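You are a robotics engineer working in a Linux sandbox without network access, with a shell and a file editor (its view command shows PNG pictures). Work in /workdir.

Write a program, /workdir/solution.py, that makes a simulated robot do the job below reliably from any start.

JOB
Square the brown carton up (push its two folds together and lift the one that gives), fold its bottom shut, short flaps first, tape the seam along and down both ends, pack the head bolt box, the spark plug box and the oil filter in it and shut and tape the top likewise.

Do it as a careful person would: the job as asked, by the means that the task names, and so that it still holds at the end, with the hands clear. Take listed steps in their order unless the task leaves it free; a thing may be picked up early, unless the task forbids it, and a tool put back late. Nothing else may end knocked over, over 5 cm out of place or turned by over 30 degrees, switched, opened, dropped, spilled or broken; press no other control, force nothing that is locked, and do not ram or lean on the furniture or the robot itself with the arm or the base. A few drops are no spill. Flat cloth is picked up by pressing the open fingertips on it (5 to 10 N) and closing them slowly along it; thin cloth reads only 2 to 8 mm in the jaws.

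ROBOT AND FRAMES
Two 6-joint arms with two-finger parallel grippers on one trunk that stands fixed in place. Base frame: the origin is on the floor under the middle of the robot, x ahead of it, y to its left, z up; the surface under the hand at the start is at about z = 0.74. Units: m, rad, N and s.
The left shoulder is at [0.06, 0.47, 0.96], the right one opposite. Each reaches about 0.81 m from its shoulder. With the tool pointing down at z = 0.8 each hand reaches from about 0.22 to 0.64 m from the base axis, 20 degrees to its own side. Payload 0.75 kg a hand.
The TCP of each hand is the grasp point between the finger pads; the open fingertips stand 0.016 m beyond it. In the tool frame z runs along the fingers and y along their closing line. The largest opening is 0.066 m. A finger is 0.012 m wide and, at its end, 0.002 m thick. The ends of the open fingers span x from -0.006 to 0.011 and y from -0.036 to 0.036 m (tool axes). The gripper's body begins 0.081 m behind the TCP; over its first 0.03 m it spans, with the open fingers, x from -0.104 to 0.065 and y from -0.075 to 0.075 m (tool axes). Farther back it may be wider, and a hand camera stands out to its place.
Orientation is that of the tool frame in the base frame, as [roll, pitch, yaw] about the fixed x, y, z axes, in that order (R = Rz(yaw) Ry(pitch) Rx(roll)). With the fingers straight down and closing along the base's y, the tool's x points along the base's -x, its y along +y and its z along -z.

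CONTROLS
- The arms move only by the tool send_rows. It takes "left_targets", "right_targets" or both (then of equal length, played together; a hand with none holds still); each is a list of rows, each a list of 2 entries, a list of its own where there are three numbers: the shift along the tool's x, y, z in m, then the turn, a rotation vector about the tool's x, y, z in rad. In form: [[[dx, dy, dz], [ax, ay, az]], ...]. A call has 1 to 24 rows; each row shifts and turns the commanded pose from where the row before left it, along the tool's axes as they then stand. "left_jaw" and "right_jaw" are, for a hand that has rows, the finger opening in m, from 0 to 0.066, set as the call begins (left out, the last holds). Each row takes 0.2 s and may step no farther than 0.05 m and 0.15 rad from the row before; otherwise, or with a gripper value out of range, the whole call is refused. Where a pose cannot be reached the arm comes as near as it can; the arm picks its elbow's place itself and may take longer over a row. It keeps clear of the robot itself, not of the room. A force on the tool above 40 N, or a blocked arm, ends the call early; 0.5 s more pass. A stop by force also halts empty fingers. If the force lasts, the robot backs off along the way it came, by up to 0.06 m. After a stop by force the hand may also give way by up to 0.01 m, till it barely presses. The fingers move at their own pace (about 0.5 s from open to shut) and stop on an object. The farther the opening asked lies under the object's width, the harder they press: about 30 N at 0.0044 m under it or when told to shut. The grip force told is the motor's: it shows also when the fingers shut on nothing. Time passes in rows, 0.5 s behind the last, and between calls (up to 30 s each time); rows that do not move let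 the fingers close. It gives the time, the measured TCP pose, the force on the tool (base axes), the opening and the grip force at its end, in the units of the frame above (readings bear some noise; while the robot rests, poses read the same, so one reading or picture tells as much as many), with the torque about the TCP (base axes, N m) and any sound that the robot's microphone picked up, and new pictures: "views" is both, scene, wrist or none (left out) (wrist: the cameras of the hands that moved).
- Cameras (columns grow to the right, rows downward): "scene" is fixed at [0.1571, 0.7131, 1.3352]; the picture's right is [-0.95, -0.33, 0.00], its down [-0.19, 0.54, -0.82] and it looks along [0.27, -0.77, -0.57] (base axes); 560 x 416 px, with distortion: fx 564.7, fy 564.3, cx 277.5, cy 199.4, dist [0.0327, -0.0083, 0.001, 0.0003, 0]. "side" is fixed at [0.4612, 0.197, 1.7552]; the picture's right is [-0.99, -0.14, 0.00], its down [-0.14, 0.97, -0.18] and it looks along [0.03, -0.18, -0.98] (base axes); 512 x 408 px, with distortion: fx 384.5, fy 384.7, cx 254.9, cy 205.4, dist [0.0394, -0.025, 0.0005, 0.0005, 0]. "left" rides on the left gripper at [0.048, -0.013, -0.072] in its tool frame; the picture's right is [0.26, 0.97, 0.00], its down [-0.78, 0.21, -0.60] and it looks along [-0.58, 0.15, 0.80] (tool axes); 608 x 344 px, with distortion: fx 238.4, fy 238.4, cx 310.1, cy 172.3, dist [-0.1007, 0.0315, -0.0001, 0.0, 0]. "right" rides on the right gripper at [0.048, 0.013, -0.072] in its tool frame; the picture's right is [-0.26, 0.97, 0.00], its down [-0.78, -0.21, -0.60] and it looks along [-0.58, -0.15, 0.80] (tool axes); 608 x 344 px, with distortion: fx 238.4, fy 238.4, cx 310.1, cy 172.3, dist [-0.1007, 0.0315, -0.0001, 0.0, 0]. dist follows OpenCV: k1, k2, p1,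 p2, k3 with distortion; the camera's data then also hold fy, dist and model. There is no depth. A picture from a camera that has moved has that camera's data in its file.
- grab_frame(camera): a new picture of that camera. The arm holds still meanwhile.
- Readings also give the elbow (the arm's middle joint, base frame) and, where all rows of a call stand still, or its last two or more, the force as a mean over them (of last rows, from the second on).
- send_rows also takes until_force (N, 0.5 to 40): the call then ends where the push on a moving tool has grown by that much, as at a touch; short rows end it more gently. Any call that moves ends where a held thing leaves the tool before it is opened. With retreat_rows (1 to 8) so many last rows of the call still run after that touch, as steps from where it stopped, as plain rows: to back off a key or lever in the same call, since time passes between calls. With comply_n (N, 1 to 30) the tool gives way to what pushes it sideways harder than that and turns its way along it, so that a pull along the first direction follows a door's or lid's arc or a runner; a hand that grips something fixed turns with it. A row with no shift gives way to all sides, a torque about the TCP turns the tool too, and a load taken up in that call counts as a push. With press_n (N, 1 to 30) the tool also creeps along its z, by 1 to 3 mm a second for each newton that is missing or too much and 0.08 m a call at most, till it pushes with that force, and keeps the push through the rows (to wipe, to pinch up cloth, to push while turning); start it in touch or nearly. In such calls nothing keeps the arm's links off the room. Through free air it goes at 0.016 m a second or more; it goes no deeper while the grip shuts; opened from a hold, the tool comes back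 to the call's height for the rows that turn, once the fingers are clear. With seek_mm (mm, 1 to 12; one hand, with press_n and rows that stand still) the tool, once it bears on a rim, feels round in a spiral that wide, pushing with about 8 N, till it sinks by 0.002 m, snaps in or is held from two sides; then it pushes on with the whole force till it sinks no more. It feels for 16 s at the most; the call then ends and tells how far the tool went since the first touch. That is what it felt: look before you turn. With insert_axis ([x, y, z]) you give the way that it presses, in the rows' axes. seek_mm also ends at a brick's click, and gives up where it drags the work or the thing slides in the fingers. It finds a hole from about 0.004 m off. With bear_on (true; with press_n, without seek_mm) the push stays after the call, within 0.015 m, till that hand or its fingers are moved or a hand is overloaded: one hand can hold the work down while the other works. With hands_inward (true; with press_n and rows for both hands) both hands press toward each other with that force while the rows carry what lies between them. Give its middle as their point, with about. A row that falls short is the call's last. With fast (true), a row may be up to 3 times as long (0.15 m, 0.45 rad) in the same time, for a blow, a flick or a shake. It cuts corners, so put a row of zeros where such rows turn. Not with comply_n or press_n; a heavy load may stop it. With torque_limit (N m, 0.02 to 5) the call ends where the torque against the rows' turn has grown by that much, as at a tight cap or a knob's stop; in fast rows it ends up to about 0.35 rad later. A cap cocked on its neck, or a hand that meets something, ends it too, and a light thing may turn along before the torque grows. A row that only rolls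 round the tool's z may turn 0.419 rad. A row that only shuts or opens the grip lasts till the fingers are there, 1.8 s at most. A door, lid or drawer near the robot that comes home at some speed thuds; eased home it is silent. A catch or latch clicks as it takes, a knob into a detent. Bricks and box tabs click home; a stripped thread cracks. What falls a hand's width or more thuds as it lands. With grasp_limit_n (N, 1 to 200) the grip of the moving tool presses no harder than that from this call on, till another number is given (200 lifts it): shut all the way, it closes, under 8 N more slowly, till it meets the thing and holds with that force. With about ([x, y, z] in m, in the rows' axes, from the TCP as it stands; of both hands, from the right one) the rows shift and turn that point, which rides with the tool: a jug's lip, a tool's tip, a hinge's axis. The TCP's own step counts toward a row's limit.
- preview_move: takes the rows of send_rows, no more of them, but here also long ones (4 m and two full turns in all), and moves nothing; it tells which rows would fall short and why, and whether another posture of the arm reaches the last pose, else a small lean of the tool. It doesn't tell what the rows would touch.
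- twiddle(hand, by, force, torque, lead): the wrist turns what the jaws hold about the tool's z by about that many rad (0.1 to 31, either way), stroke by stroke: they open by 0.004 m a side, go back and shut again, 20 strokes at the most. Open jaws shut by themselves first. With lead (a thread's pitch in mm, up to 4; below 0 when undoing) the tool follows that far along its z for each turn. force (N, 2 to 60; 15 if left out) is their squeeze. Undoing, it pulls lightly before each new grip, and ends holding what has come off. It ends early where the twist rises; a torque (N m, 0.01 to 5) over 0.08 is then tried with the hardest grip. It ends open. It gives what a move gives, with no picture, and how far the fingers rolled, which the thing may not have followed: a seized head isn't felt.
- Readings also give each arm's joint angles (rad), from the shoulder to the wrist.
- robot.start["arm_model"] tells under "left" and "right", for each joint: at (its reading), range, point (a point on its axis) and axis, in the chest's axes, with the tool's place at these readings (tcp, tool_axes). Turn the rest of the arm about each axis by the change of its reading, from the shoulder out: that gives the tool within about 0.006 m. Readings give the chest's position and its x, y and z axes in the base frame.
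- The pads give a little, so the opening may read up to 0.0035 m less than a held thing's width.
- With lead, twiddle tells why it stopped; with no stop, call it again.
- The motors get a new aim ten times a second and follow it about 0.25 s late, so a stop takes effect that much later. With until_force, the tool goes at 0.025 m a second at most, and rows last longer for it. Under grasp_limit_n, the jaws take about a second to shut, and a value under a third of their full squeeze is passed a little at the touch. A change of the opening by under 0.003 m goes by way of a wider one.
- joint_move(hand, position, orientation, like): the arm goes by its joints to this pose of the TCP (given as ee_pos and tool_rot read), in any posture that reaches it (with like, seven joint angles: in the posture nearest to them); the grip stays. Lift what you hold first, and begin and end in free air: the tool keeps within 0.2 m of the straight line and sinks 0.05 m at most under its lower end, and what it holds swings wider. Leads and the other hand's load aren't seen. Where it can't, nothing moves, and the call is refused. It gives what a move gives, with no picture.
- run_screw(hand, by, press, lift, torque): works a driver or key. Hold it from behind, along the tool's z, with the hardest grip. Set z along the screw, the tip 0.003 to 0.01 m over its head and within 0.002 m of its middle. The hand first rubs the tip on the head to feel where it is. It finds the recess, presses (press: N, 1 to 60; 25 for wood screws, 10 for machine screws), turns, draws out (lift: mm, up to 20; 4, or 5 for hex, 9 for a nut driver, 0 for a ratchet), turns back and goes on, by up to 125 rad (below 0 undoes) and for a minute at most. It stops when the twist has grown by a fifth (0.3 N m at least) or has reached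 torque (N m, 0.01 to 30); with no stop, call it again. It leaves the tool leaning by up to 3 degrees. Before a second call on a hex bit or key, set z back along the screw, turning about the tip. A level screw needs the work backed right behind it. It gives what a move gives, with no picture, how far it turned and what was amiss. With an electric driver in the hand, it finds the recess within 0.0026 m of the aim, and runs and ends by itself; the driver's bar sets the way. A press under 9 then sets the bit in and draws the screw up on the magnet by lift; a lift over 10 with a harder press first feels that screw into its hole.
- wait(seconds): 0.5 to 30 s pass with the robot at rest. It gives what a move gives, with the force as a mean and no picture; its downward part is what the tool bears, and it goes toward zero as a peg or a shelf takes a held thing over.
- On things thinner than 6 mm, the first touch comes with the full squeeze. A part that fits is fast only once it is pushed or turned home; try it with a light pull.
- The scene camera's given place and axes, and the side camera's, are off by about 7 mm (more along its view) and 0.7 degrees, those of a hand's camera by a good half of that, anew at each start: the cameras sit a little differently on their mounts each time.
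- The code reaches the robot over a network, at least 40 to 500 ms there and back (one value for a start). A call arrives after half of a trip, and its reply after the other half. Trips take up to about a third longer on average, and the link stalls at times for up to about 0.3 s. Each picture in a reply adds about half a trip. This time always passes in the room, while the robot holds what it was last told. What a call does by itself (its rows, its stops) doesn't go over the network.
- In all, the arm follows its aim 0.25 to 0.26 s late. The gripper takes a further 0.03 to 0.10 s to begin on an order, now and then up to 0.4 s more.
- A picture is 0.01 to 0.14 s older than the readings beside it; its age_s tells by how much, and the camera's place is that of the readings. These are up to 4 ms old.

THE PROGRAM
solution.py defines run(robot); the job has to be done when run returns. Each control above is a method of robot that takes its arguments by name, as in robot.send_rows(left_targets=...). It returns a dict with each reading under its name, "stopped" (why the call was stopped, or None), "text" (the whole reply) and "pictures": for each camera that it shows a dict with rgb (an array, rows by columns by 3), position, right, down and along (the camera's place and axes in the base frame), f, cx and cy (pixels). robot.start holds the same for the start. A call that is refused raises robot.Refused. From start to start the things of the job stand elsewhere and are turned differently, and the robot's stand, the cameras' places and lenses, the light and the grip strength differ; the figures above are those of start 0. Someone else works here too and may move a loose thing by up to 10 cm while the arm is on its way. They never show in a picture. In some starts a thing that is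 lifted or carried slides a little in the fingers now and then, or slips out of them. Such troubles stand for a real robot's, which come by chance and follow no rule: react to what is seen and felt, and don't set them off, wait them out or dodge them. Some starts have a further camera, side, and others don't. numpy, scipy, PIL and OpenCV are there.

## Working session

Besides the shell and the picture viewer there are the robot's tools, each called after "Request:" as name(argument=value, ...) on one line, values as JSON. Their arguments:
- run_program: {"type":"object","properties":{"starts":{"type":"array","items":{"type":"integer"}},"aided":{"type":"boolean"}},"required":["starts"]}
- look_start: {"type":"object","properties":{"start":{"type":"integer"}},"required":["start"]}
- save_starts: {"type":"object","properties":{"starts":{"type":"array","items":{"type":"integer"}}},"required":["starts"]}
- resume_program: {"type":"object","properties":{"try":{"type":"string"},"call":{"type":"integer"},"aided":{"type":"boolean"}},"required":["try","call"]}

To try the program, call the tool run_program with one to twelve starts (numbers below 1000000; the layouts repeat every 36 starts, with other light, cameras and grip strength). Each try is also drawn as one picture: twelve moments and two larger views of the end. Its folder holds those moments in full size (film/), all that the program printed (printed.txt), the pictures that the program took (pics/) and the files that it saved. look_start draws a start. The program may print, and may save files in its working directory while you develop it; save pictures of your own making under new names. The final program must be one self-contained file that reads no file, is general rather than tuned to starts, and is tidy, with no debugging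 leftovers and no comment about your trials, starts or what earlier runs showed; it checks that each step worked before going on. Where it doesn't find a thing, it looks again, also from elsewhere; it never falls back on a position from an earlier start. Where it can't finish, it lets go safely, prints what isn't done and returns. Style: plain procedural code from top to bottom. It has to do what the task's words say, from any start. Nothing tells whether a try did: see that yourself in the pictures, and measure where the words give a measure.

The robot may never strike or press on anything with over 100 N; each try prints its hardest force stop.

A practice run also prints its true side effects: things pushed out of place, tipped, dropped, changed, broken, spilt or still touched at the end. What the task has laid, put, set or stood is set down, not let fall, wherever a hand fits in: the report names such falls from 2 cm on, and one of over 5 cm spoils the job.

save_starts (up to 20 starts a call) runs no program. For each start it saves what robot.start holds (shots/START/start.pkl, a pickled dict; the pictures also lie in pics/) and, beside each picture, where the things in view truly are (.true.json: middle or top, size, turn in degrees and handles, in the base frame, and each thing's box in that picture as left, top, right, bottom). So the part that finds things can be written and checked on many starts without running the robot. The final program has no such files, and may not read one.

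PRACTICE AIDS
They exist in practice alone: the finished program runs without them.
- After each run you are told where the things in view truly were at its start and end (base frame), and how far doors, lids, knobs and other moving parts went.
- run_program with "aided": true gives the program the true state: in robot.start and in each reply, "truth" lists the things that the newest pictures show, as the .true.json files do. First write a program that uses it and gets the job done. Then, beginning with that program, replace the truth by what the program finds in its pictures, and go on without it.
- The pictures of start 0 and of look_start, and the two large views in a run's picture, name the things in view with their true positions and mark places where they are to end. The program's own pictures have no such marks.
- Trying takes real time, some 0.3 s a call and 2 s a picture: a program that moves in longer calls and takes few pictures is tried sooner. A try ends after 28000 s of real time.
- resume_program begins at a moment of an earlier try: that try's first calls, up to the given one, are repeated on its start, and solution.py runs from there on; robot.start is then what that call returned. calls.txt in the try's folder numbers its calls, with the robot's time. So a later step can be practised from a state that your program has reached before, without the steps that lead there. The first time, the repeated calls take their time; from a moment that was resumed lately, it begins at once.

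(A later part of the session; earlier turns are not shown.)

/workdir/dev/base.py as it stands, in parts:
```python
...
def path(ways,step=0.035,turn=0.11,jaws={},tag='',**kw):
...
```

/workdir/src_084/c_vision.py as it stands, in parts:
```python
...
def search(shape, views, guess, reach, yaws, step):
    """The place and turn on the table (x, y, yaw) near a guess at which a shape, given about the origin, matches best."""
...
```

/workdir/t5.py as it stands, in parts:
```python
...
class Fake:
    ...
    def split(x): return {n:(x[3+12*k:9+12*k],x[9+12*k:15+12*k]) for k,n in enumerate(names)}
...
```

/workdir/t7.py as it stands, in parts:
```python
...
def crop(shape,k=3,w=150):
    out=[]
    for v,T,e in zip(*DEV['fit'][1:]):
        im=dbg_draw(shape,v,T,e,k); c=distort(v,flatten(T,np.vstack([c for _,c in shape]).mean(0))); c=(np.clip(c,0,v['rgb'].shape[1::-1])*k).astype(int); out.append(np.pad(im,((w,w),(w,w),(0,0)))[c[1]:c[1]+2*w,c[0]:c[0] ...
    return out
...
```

View /workdir/runs/084_start133/film.png

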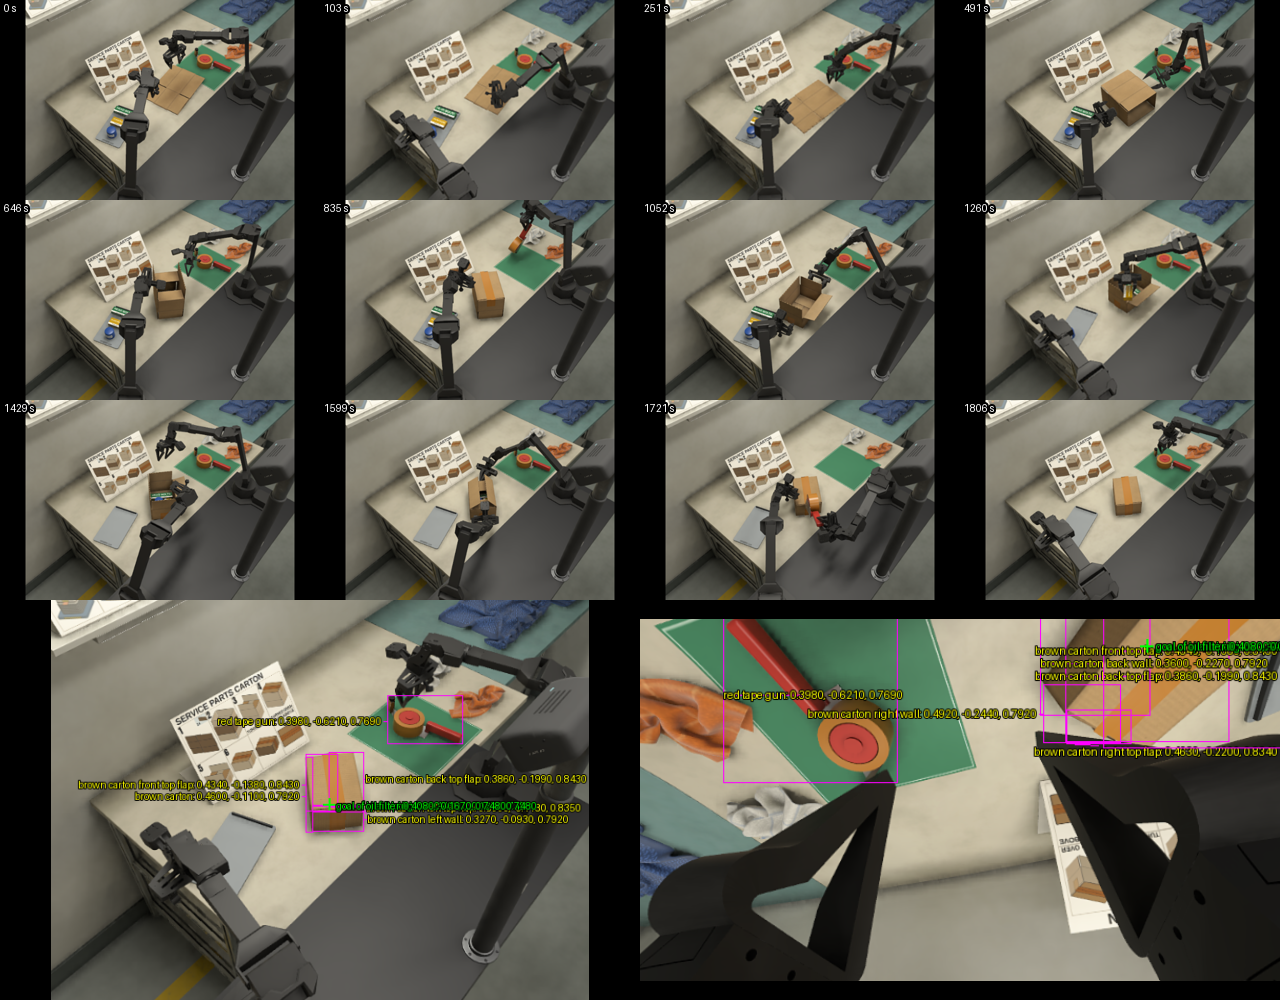

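```bash
cd /workdir; cat > mont.py <<'EOF'
import glob,re,sys,os
from PIL import Image,ImageDraw
run=sys.argv[1]; ds=sorted(glob.glob(f'runs/{run}_start*'))
for part in range(0,len(ds),6):
    W,H=380,260
    M=Image.new('RGB',(4*W,6*H))
    for r,d in enumerate(ds[part:part+6]):
        fs=sorted(glob.glob(d+'/pics/*.png'),key=lambda f:int(os.path.basename(f).split('_')[0]))
        fs=[f for f in fs if 'side' not in f]
        s=''.join(os.path.basename(f).split('_')[1][0].upper() for f in fs)
        ms=list(re.finditer('SRRLRS(L+)(R+)',s))
        print(d,[(os.path.basename(fs[m.end(1)-1]),len(m[1]),len(m[2])) for m in ms], s[-14:], len(re.findall('SRSR',s)))
        last=re.search('(L+)(R+)$',s)
        bottom=[m for m in ms if m.start()<len(s)*0.68][-1]
        for c,i in enumerate([bottom.end(1)-1,bottom.end(2)-1,last.end(1)-1,last.end(2)-1]):
            im=Image.open(fs[i]).convert('RGB').crop((110,0,500,267)).resize((W,H))
            ImageDraw.Draw(im).text((3,3),d[-3:]+(' bottom ' if c<2 else ' top ')+os.path.basename(fs[i]),fill=(255,255,0))
            M.paste(im,(c*W,r*H))
    M.save(f'v/tape_{run}_{part//6}.png')
EOF
python3 mont.py 084
```

```text
runs/084_start108 [('311_left.png', 1, 1), ('731_left.png', 1, 1)] LSSRSRSRRLRSLR 2
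runs/084_start109 [('365_left.png', 1, 1), ('792_left.png', 1, 1)] LSSRSRSRRLRSLR 2
runs/084_start112 [('351_left.png', 1, 1), ('853_left.png', 1, 1)] LSSRSRSRRLRSLR 2
runs/084_start129 [('342_left.png', 1, 1), ('829_left.png', 1, 1)] LSSRSRSRRLRSLR 2
runs/084_start131 [('338_left.png', 1, 1), ('743_left.png', 1, 1)] SRSRSRSRRLRSLR 3
runs/084_start132 [('330_left.png', 1, 1), ('750_left.png', 1, 1)] LSSRSRSRRLRSLR 2
runs/084_start133 [('468_left.png', 1, 1), ('880_left.png', 1, 1)] LSSRSRSRRLRSLR 2
runs/084_start135 [('333_left.png', 1, 1), ('739_left.png', 1, 1)] LSSRSRSRRLRSLR 2
runs/084_start137 [('336_left.png', 1, 1), ('776_left.png', 1, 1)] LSSRSRSRRLRSLR 2
runs/084_start138 [('324_left.png', 1, 1), ('748_left.png', 1, 1)] LSSRSRSRRLRSLR 2
runs/084_start139 [('340_left.png', 1, 1), ('756_left.png', 1, 1)] LSSRSRSRRLRSLR 2
runs/084_start141 [('340_left.png', 1, 1), ('739_left.png', 1, 1)] LSSRSRSRRLRSLR 2
```

View /workdir/v/tape_084_0.png

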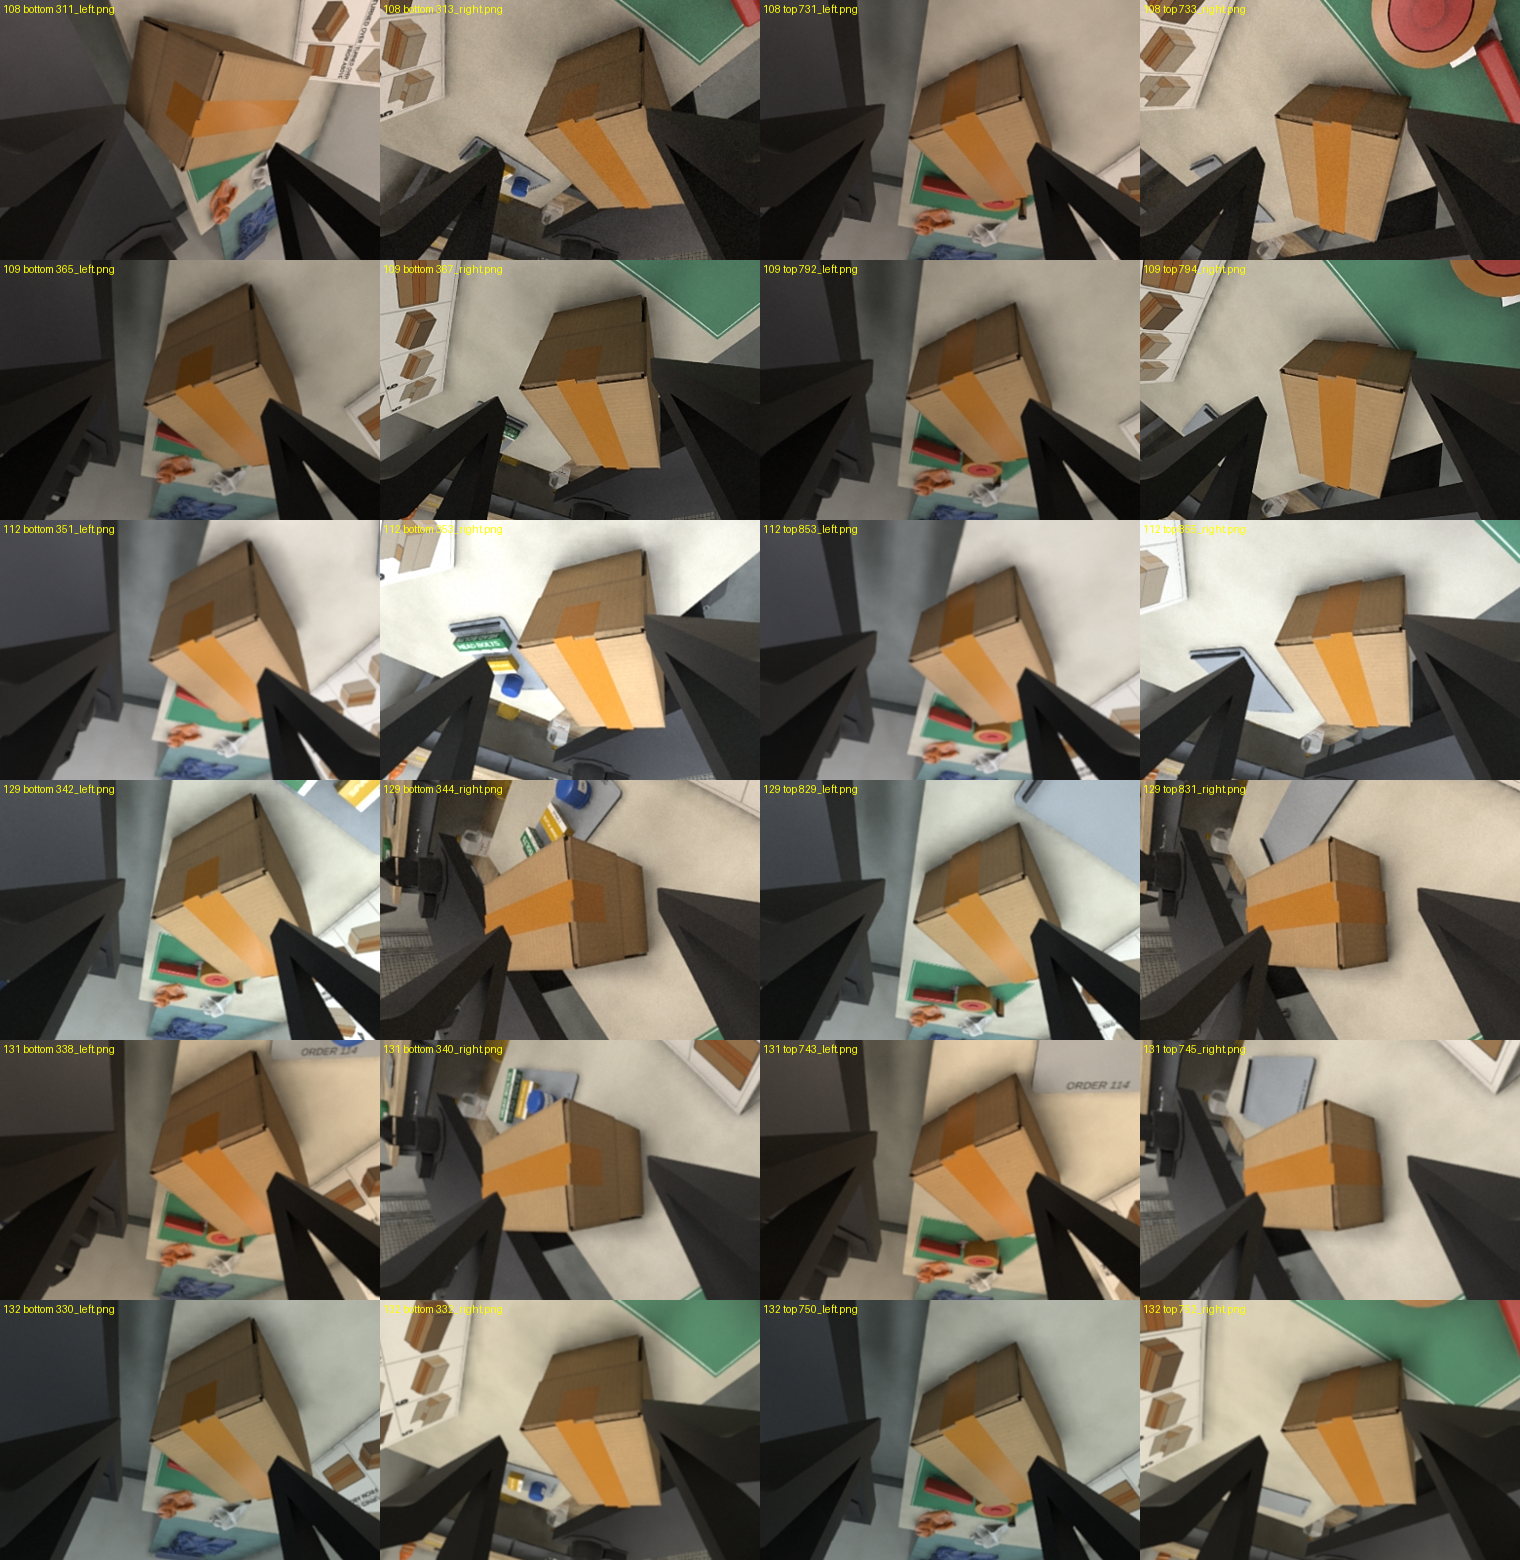

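View /workdir/v/tape_084_1.png

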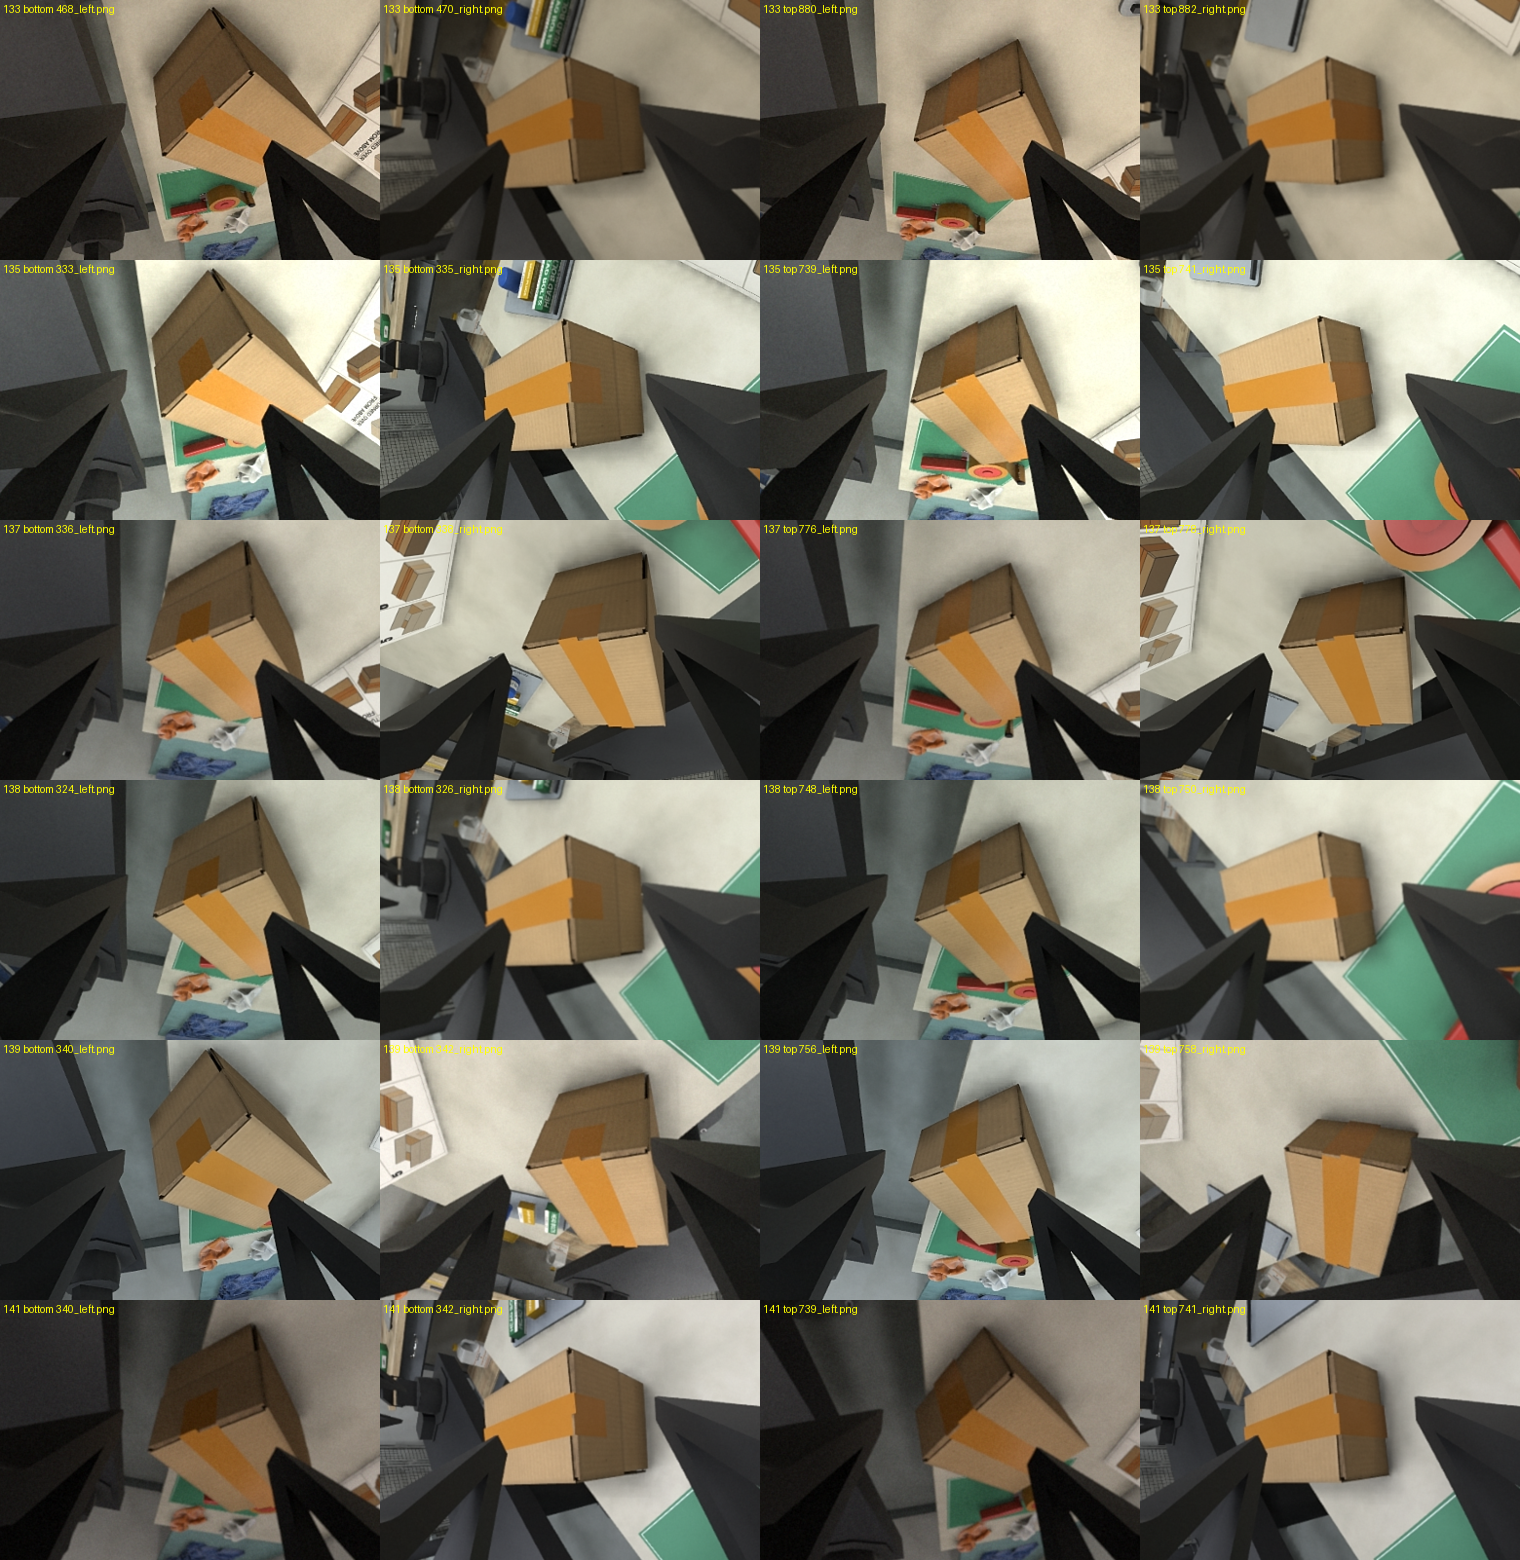

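```bash
cd /workdir; for s in 109 112 133 137 141 131; do echo == $s; grep -vE "s (send_rows|grab_frame|preview_move|joint_move|wait)$" runs/084_start$s/calls.txt | cut -c1-170 | head -12; done; grep -n "#" solution.py | cut -c1-170 | head -80
```

```text
== 109
== 112
== 133
== 137
== 141
== 131
21:# ---------------------------------------------------------------- geometry
118:# ---------------------------------------------------------------- the arms
127:# Spheres (x, y, z, radius) in the tool frame; those of a finger move out with half the opening.
547:# ---------------------------------------------------------------- seeing
548:#
549:# A shape is a list of parts (colour, corners): prisms whose corners are two equal rings, one after the other.
550:# It is found by sliding it over the colour in the pictures and then fitting its outline to their edges.
789:# ---------------------------------------------------------------- the things
790:#
791:# The carton's frame lies in the middle of its four walls: x runs along the seam, z toward the flaps that are uppermost.
792:# Its flaps are listed as those at -x, +x, -y and +y; their angles are 0 in line with the wall and 90 when shut.
801:# A part's frame lies in the middle of its foot, with x along its length.
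807:# The gun's frame, as it lies: x from the handle to the head, z up from its side plate.
814:# The leaflet's frame lies in the middle of its lower edge, with x pointing away from the reader.
817:# What is known so far about the things.
915:# ---------------------------------------------------------------- finding the things
1168:# ---------------------------------------------------------------- squaring the carton up
1170:# The angles through which the carton opens, and how far the right hand is sent past its fold. Only a flat carton needs force.
1358:# ---------------------------------------------------------------- carrying the carton between the hands
1499:# ---------------------------------------------------------------- the flaps
1671:# ---------------------------------------------------------------- taping
1672:#
1673:# The gun is taken from above by its handle. As it is lifted it swings in the fingers, until it hangs at an angle to them.
1979:# ---------------------------------------------------------------- packing
1980:#
1981:# Only the right hand reaches down into the carton, so the left hand first brings within its reach what lies beyond.
1983:# Where each part goes on the carton's floor (x, y, yaw), clear of the short flaps' sweep, and how far the hand leans there.
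1987:# How far from its shoulder a loaded wrist may be, and how far out each part may be lifted.
2205:# ---------------------------------------------------------------- the job
```

```bash
cd /workdir; grep -v "^\s*dbg" src/i_packing.py
```

```text
# ---------------------------------------------------------------- packing
#
# Only the right hand reaches down into the carton, so the left hand first brings within its reach what lies beyond.

# Where each part goes on the carton's floor (x, y, yaw), clear of the short flaps' sweep, and how far the hand leans there.
BERTHS = {'head bolt box': (0.044, 0, 90, -16), 'spark plug box': (-0.029, -0.041, 0, -18), 'oil filter': (-0.012, 0.022, 45, 0)}
PACKING_PLACE = vec(0.41, -0.21, -90)

# How far from its shoulder a loaded wrist may be, and how far out each part may be lifted.
LADEN_REACH = 0.567
LEVER = {'head bolt box': 0.575, 'spark plug box': 0.65, 'oil filter': 0.62}


def grip_on(name, turned, pitch=0, lean=0):
    """The tool's pose in a part's frame, with the fingers across its width. Fingers that lean tip the part as they shut."""
    height = GOODS[name][1][2] * (0.52 if name == 'oil filter' else 0.25)
    return fingertip(shift(0, 0, height + 0.012 * abs(sin(lean))) @ turn('x', lean) @ pointing(turned, 90 - pitch))


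def jaw_for(name):
    return min(GOODS[name][1][1] + 0.015, WIDE)


def excess(hand, name, T):
    """By what level step the tool is too far from the shoulder to bear a part."""
    d = origin(T) - WRIST * axis(T, 2) - SHOULDER[hand]
    level = d * vec(1, 1, 0)
    over = np.maximum(np.linalg.norm(level, axis=-1) - np.sqrt(LADEN_REACH ** 2 - d[..., 2] ** 2),
                      np.linalg.norm((origin(T) - SHOULDER[hand])[..., :2], axis=-1) - LEVER[name])
    return unit(level) * np.maximum(over, 0)[..., None]


def dragged(hand, name, start):
    """The tool's pose from which a part can be lifted, after it has been dragged there, lengthwise if that helps."""
    if not excess(hand, name, start).any():
        return start
    along, across = np.mgrid[-0.18:0.181:0.01, -0.1:0.101:0.01].reshape(2, -1)
    sideways = unit(axis(start, 1) * vec(1, 1, 0))
    poses = shift(np.outer(along, np.cross(EZ, sideways)) + np.outer(across, sideways)) @ start
    costs = 0.3 * np.abs(along) + np.abs(across) + 2 * np.maximum(np.abs(across) - 0.025, 0)
    return poses[(costs + 10 * np.linalg.norm(excess(hand, name, poses), axis=1)).argmin()]


def carrying_way(hand, name, start, end, way_round, height):
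    """Down to the tool's pose `start`, along the table if that is far off, up, across while turning, and down to `end`."""
    lifting = dragged(hand, name, start)
    turning = (heading(axis(end, 1)) - heading(axis(start, 1))) % 360 - 360 * way_round
    places = np.linspace(origin(lifting), origin(end), 7) * vec(1, 1, 0) + height * EZ
    across = at(places, turn('z', np.linspace(0, turning, 7)) @ np.array([start] * 4 + [turn('z', -turning) @ end] * 3))
    return np.concatenate([shift(0, 0, vec(0.09, 0.045, 0)) @ start, [lifting], shift(-excess(hand, name, across)) @ across, [end]])


def berth(name, T):
    x, y, yaw, lean = BERTHS[name]
    return T @ shift(x, y, 2 * CARD - LID + GOODS[name][1][1] / 2 * abs(sin(lean))) @ turn('z', yaw) @ turn('x', lean)


def turns_for(name):
    return range(0, 360, 45 if name == 'oil filter' else 180)


def plan_packing(name, place, T):
    """The right hand's plan for taking a part from a place into the carton at T."""
    def way_of(turned, facing, pitch, way_round):
        over_the_rim = T[2, 3] + LID + FLAP + 0.02 + grip_on(name, 0)[2, 3]
        start, end = resting(name, *place) @ grip_on(name, turned, pitch), berth(name, T) @ grip_on(name, facing, pitch)
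        return carrying_way('right', name, start, end, way_round, over_the_rim)

    ends = sorted(product(turns_for(name), (0, 10, -10, 20, -20)),
                  key=lambda end: -rate('right', [berth(name, T) @ grip_on(name, *end)], jaw_for(name), ('table', 'carton'))[0])
    options = [(0, turned, *end, way_round) for end in ends[:3] for turned in turns_for(name) for way_round in (0, 1)]
    return best('right', way_of, options, jaw_for(name), ('table', 'board', 'carton'), (name,))


def left_grips(name):
    """The left hand's handiest grips on a part where it lies. For one that lies far off the hand comes slantwise and askew."""
    skews, leans = {'head bolt box': ((0, 13, -13, 25, -25), (0, 7, -7, 14, -14)),
                    'spark plug box': ((0, 10, -10), (0, 7, -7, 14, -14)), 'oil filter': ((0,), (0,))}[name]
    grips = []
    for turned, skew, pitch, lean in product(turns_for(name), skews, (0, 20, -20, 38, -38), leans):
        way = shift(0, 0, vec(0.09, 0)) @ JOB[name] @ grip_on(name, turned + skew, pitch, lean)
        cost = abs(skew) / 80 + abs(pitch) / 300 + abs(lean) / 40 + np.linalg.norm(excess('left', name, way[1])) / 0.12
        grips.append((cost + 1 - rate('left', way, WIDE, ('table', 'board'), (name,))[0], turned, skew, pitch, lean))
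    return sorted(grips)[:8]


def plan_bringing(name, place, grips):
    """The left hand's plan for taking a part to another place on the table. On the way it may nudge the other parts."""
    def poses(turned, skew, pitch, lean, round_end):
        return JOB[name] @ grip_on(name, turned + skew, pitch, lean), resting(name, *place) @ grip_on(name, round_end, pitch)

    def way_of(way_round, *choice):
        start, end = poses(*choice)
        return carrying_way('left', name, start, end, way_round, max(start[2, 3], end[2, 3]) + 0.08)

    options = [(cost + np.linalg.norm(excess('left', name, poses(*grip, round_end)[1])) / 0.03, way_round, *grip, round_end)
               for cost, *grip in grips for round_end in (0, 180) for way_round in (0, 1)]
    plan = best('left', way_of, options, WIDE, ('table', 'board', *GOODS), (name,))
    plan['mark'] = min(plan['mark'], 1 - np.linalg.norm(excess('left', name, plan['way'][-1])) / 0.02)
    _, _, skew, _, lean, _ = plan['choice']
    plan['jaw'] = WIDE if skew or lean else min(jaw_for(name) + 0.002, WIDE)
    return plan


def handover_places(name, T):
    """Free and level places for a part beside the carton at T that the right hand can reach, the handiest first."""
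    places = np.array(list(product(np.arange(JOB['near edge'] + 0.035, 0.46, 0.02), T[1, 3] + np.arange(0.165, 0.32, 0.015),
                                   range(0, 180, 30))))
    places = places[np.linalg.norm(places[:, :2] - SHOULDER['right'][:2], axis=1) < 0.565]
    feet = apply(lying(*places.T), np.array(list(product(np.linspace(-1, 1, 5), (-1, 1), (0,)))) * GOODS[name][1] / 2)
    from_board = distance(feet, [(board, half + EZ) for board, half in OBSTACLES['board']])
    others = [box for other in OBSTACLES if other not in (name, 'table', 'board') for box in OBSTACLES[other]]
    free = distance(feet + 0.015 * EZ, others).min(1)
    costs = np.linalg.norm(places[:, :2] - vec(0.32, 0), axis=1) / 4 - np.minimum(free, 0.08)
    usable = (((from_board.min(1) > 0.006) | (from_board.max(1) < -0.012)) & (free > 0.025)
              & (feet[..., 0].min(1) > JOB['near edge'] - 0.015))
    return places[usable][np.argsort(costs[usable])]


def plan_next_move(name):
    """A mark for getting a part into the carton, the hand that moves it next, that hand's plan, and the place where it goes first."""
    T = JOB['carton']
    plan = plan_packing(name, place_of(JOB[name]), T)
    top, grips = (plan['mark'] + 0.15, 'right', plan, None), None
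    for tried, place in enumerate(handover_places(name, T)[:50]):
        if top[0] > 0.4 - tried / 120:
            break
        mark = plan_packing(name, place, T)['mark'] + 0.1
        if mark > top[0]:
            grips = grips or left_grips(name)
            plan = plan_bringing(name, place, grips)
            top = max(top, (min(mark - 0.1, plan['mark']), 'left', plan, place), key=lambda option: option[0])
    return top


def packing_mark(T):
    """How well the right hand can take the parts into the carton if it stands at T."""
    standing_now = OBSTACLES['carton']
    OBSTACLES['carton'] = carton_boxes(T, JOB['square'], JOB['upper'], JOB['lower'])
    mark = 1
    for name in GOODS:
        if name not in JOB['packed'] and mark > 0:
            places = [place_of(JOB[name]), *handover_places(name, T)[:2]]
            mark = min(mark, 0.5 + max(plan_packing(name, place, T)['mark'] for place in places))
    OBSTACLES['carton'] = standing_now
    return mark


def release(hand):
    """Lowers a part until it is felt to rest on something, and lets go of it."""
    feel({hand: -EZ}, 0.03, 0.003, 0.002)
    set_jaws({hand: min(opening(hand) + 0.012, WIDE)})
    ARM[hand].update(busy=None, load=np.zeros((0, 4)))


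def set_down(hand, pose):
    """Sets a part down at the tool's pose, and lifts the hand."""
    above = aim(hand)
    name, width = ARM[hand]['busy'], opening(hand)
    glide({hand: [shift(0.085 * EZ) @ pose]}, 0.015)
    settle(hand)
    press({hand: [shift(0.012 * EZ) @ pose]}, 0.008)
    if opening(hand) < width - 0.01 or width < 0.01:
        raise RuntimeError('the %s has slipped out of the fingers' % name)
    release(hand)
    glide({hand: [shift(0.03 * EZ) @ pose, above]}, 0.012)


def take_part_back(hand):
    """Sets a part down where it was lifted, or right here if it is as good as down."""
    way, name = JOB['carrying way'], ARM[hand]['busy']
    if where(hand)[2, 3] < way[3, 2, 3] + 0.012:
        release(hand)
        glide({hand: [aim(hand, 0.05 * EZ)]}, 0.012)
    else:
        nearest = 4 + np.linalg.norm(origin(way[4:11]) - origin(aim(hand)), axis=1).argmin()
        glide({hand: [aim(hand, (way[4] - aim(hand))[2, 3] * EZ), *way[nearest:3:-1]]}, 0.015)
        set_down(hand, way[3])
    note_thing(name, resting(name, *origin(aim(hand))[:2], heading(axis(aim(hand), 1)) + 90))


def move_part(name, hand, plan):
    way = JOB['carrying way'] = plan['way']
    approach({hand: plan})
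    glide({hand: way[1:2]}, 0.02)
    settle(hand)
    check_thing(name, hand)
    alight(hand, way[2])
    set_jaws({hand: 0})
    wait(0.5)
    if not 0.02 < opening(hand) < plan['jaw'] - 0.003 or ROBOT['reply'][hand + '_gripper_force'] < 8:
        raise RuntimeError('the %s is not in the fingers' % name)
    del OBSTACLES[name]
    ARM[hand].update(busy=name, load=np.array([[0, 0, 0.008, 0.02]]))
    press({hand: [shift((aim(hand) - way[2])[2, 3] * EZ) @ way[3]]}, 0.003)
    glide({hand: way[4:11]}, 0.015)
    settle(hand)
    set_down(hand, way[11])


def pack(name):
    for tried in range(4):
        find_thing(name, 'right' if JOB[name][1, 3] < 0.06 else 'left')
        if (np.abs(apply(inverse(JOB['carton']), origin(JOB[name])))[:2] < vec(LONG, SHORT) / 2).all():
            del OBSTACLES[name]
            JOB['packed'].append(name)
            return
        mark, hand, plan, place = plan_next_move(name)
        if mark < -0.1 and not tried:
            bring_carton([packing_mark], PACKING_PLACE)
        elif hand == 'right':
            move_part(name, hand, plan)
            JOB['packed'].append(name)
            return
        else:
            move_part(name, hand, plan)
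            note_thing(name, resting(name, *place))
            park('left')
    raise RuntimeError('the %s cannot be brought within reach' % name)


def make_ready_for_packing():
    spread_near_flap()
    bring_carton([packing_mark], PACKING_PLACE)
```

```bash
cd /workdir; for s in 109 112 133 137 141; do echo == $s; ls runs/084_start$s/pics | grep png | sed 's/.png//;s/_left/L/;s/_right/R/;s/_scene/S/' | tr '\n' ' ' | cut -c1-900; echo; done
```

```text
== 109
000L 000R 000S 000_side 004S 006L 010R 015L 017L 020L 026L 029L 033L 041R 044R 051R 059R 066R 070R 079R 083L 085L 088R 090R 097L 098R 099S 112L 115R 116S 124L 125R 126S 141L 143R 144S 148L 149R 150S 174L 176R 177S 182L 183R 184S 197L 199R 200S 206L 208R 209S 221L 223R 224S 231L 232R 233S 256L 258R 259S 263L 264R 265S 282L 284R 285S 287R 290R 304L 305S 306R 310L 311S 329S 330R 342S 343R 347S 348R 358R 360L 362R 363S 365L 367R 374L 375R 377S 389L 391R 392S 399L 400R 401S 417L 419R 420S 425L 426R 427S 437L 439R 440S 442L 446L 472R 475R 495L 498L 507L 509R 510S 512L 514L 517L 539R 543R 554L 556R 557S 560R 565R 591L 594L 599L 622R 628R 652L 653R 655S 663L 665R 666S 673L 674R 675S 687L 689R 690S 694L 695R 696S 716L 718R 719S 721R 723R 733L 734S 735R 739L 740S 757S 758R 769S 770R 774S 775R 785R 787L 789R 790S 792L 794R 

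== 112
000L 000R 000S 000_side 004S 006L 010R 014L 022L 028L 035L 039L 046L 051R 056R 059R 068R 076R 078R 086R 090L 092L 094R 100L 101R 102S 115L 117R 118S 122L 123R 124S 138L 140R 141S 149L 150R 151S 174L 176R 177S 182L 183R 184S 197L 199R 200S 207L 208R 209S 221L 223R 224S 231L 232R 233S 247L 249R 250S 254L 255R 256S 273L 275R 276S 278R 281R 291L 292S 293R 298L 299S 317S 318R 330S 331R 334S 335R 344R 346L 348R 349S 351L 353R 361L 362R 363S 376L 378R 379S 386L 387R 388S 403L 405R 406S 411L 412R 413S 423L 425R 426S 428L 434L 458R 461R 473L 475R 476S 478R 482R 486R 487S 491L 493R 494S 496R 498R 504L 529R 535R 557L 559L 564L 584R 586R 589R 595R 614L 619L 641R 645R 672L 673R 674S 677L 679R 680S 685L 686R 687S 695L 697R 698S 703L 704R 705S 713L 715R 716S 723L 724R 725S 739L 741R 742S 746L 747R 748S 772L 774R 775S 777R 779R 791L 792S 793R 799L 800S 817S 818R 830S 831R 835S 836R 846R 848L 850R 851S 8

== 133
000L 000R 000S 000_side 004S 006L 010R 015L 017L 024L 028L 036L 039L 044R 047R 051R 058R 065R 073R 081R 085L 087L 090R 092R 097L 098R 099S 111L 113R 114S 118L 119R 120S 133L 135R 136S 144L 145R 146S 166L 169R 170S 174L 175R 176S 196L 198R 199S 203L 204R 205S 227L 229R 230S 234L 235R 236S 255L 257R 258S 262L 263R 264S 289L 291R 292S 299L 300R 301S 313L 316R 317S 325L 326R 327S 338L 340R 341S 348L 349R 350S 364L 366R 367S 371L 372R 373S 389L 391R 392S 394R 396R 407L 408S 409R 413L 414S 432S 433R 445S 446R 450S 451R 461R 463L 465R 466S 468L 470R 478L 479R 480S 492L 494R 495S 502L 503R 504S 519L 521R 522S 527L 528R 529S 539L 541R 542S 544L 548L 572R 577R 600L 604L 626R 630R 654L 658L 680R 684R 714L 715R 716S 725L 727R 728S 738L 739R 740S 752L 754R 755S 759L 760R 761S 782L 784R 785S 790L 791R 792S 799L 801R 802S 804R 807R 818L 819S 820R 827L 828S 845S 846R 857S 858R 862S 863R 873R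 875L 877R 8

== 137
000L 000R 000S 000_side 004S 006L 010R 014L 021L 027L 034L 038L 041L 049R 052R 060R 064R 067R 069R 077R 081L 083L 085R 088R 093L 094R 095S 108L 110R 111S 119L 120R 121S 149L 151R 152S 160L 161R 162S 175L 177R 178S 187L 188R 189S 200L 202R 203S 210L 211R 212S 225L 227R 228S 232L 233R 234S 253L 255R 256S 258R 261R 274L 275S 276R 281L 282S 300S 301R 313S 314R 318S 319R 329R 331L 333R 334S 336L 338R 347L 348R 349S 362L 364R 365S 371L 372R 373S 389L 391R 392S 398L 399R 400S 410L 412R 413S 415L 422L 448R 454R 475L 481L 500R 502R 506R 536L 538R 539S 541R 546R 568L 574L 598R 603R 629L 630R 631S 640L 642R 643S 650L 651R 652S 664L 666R 667S 671L 672R 673S 696L 698R 699S 701R 704R 716L 717S 718R 722L 723S 740S 741R 753S 754R 758S 759R 769R 771L 773R 774S 776L 778R 

== 141
000L 000R 000S 000_side 004S 006L 010R 014L 016L 019L 023L 030L 033L 041R 044R 047R 053R 059R 062R 070R 074L 076L 079R 081R 086L 087R 088S 101L 104R 105S 113L 114R 115S 139L 141R 142S 146L 147R 148S 160L 162R 163S 170L 171R 172S 183L 185R 186S 194L 195R 196S 209L 211R 212S 216L 217R 218S 234L 236R 237S 241L 242R 243S 259L 261R 262S 264R 267R 279L 280S 281R 286L 287S 305S 306R 317S 318R 322S 323R 333R 335L 337R 338S 340L 342R 349L 350R 351S 363L 365R 366S 373L 374R 375S 391L 393R 394S 399L 400R 401S 410L 412R 413S 415L 419L 442R 448R 471L 477L 498R 500R 505R 526L 533L 554R 557R 589L 590R 591S 600L 602R 603S 613L 614R 615S 627L 629R 630S 634L 635R 636S 659L 661R 662S 664R 667R 678L 679S 680R 685L 686S 703S 704R 715S 716R 721S 722R 732R 734L 736R 737S 739L 741R 
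```

```bash
cd /workdir; python3 - <<'EOF'
from PIL import Image,ImageDraw
L=[(109,'495_left'),(109,'498_left'),(109,'512_left'),(109,'517_left'),(109,'543_right'),(109,'560_right'),(109,'565_right'),(109,'628_right'),
   (112,'461_right'),(112,'478_right'),(112,'482_right'),(112,'498_right'),(137,'506_right'),(137,'541_right'),(137,'546_right'),(137,'603_right')]
M=Image.new('RGB',(4*380,4*215))
for i,(s,n) in enumerate(L):
    im=Image.open(f'runs/084_start{s}/pics/{n}.png').convert('RGB').resize((380,215)); ImageDraw.Draw(im).text((3,3),f'{s} {n}',fill=(255,255,0)); M.paste(im,(i%4*380,i//4*215))
M.save('v/slips084.png')
EOF
sed -n '/^def alight/,/^def /p' src/b_arms.py; sed -n '/^def send(/,/^def /p' src/b_arms.py; sed -n '/^def press(/,/^def /p' src/b_arms.py
```

```text
def alight(hand, pose):
    """Lowers a hand to a pose, or to just above what it meets a little sooner."""
    glide({hand: [pose]}, 0.01)
    for _ in range(3):
        if ROBOT['reply'][hand + '_ft_force'][2] > 12 and lag(hand)[2] < -0.002:
            glide({hand: [aim(hand, -2 * lag(hand)[2] * EZ)]})
            ARM[hand]['aim'] = where(hand)
            return
        if np.linalg.norm(lag(hand)) > 0.0015:
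            glide({hand: [pose]})


def set_jaws(jaws):
def send(paths, jaws=None, **options):
    """Drives the arms through stacks of joint angles. Gives the text of the replies.

    A pinched crease that gives way stops the arms like a thing that is lost; they then go on.
    """
    rows = {hand: [] for hand in paths}
    for step in zip(*paths.values()):
        goals, pieces = {}, 1
        for hand, q in zip(paths, step):
            arm = ARM[hand]
            arm['drag'] = np.clip(arm['drag'] + (q - arm['q']) / 0.001, -1, 1)
            arm['q'] = q
            goals[hand] = command_for(hand, q, arm['drag'])
            change = inverse(arm['command']) @ goals[hand]
            pieces = max(pieces, int(max(np.linalg.norm(origin(change)) / 0.0495, np.linalg.norm(rotation_vector(change)) / 0.149)) + 1)
        for hand, goal in goals.items():
            change = inverse(ARM[hand]['command']) @ goal
            move, spin = origin(change) / pieces, rotation_vector(change) / pieces
            rows[hand] += [[apply(twist(0 * EZ, -k * spin), move).tolist(), spin.tolist()] for k in range(pieces)]
            ARM[hand]['command'] = goal
    for hand in paths:
        ARM[hand]['aim'] = forward(hand, ARM[hand]['q'])[0]
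    for hand, jaw in (jaws or {}).items():
        ARM[hand]['jaw'] = options[hand + '_jaw'] = float(min(jaw, WIDE))
    text = ''
    for first in range(0, len(rows[hand]), 24):
        reply = ROBOT['robot'].send_rows(**{hand + '_targets': rows[hand][first:first + 24] for hand in rows}, **options)
        ROBOT['reply'] = reply
        text += reply['text']
        dbg_reply(paths)
        if reply['stopped'] or 'out of reach' in reply['text']:
            stand_still(paths)
            if 'left the tool' not in (reply['stopped'] or '') or any(len(arm['load']) for arm in ARM.values()):
                raise RuntimeError('a move was cut short: %s' % (reply['stopped'] or 'out of reach'))
            done = 1 + sum(np.abs(path - ARM[hand]['q']).max(1) for hand, path in paths.items()).argmin()
            return text + send({hand: path[done:] for hand, path in paths.items()}, **options)
    return text


def press(ways, step=0.01, jaws=None, **options):
def press(ways, step=0.01, jaws=None, **options):
    """Moves the hands through lists of poses, in touch with something or about to be."""
    ways = subdivide({hand: [aim(hand)] + list(way) for hand, way in ways.items()}, step, min(0.12, step * 6))
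    paths = {}
    for hand, way in ways.items():
        q, margin = follow(hand, way, bend_of(hand))
        if margin < min(-0.1, follow(hand, way[:1], bend_of(hand))[1]):
            raise RuntimeError('the %s arm cannot follow its way' % hand)
        paths[hand] = q[1:]
    return send(paths, jaws, **options)


def glide(ways, step=0.03, jaws=None, **options):
```

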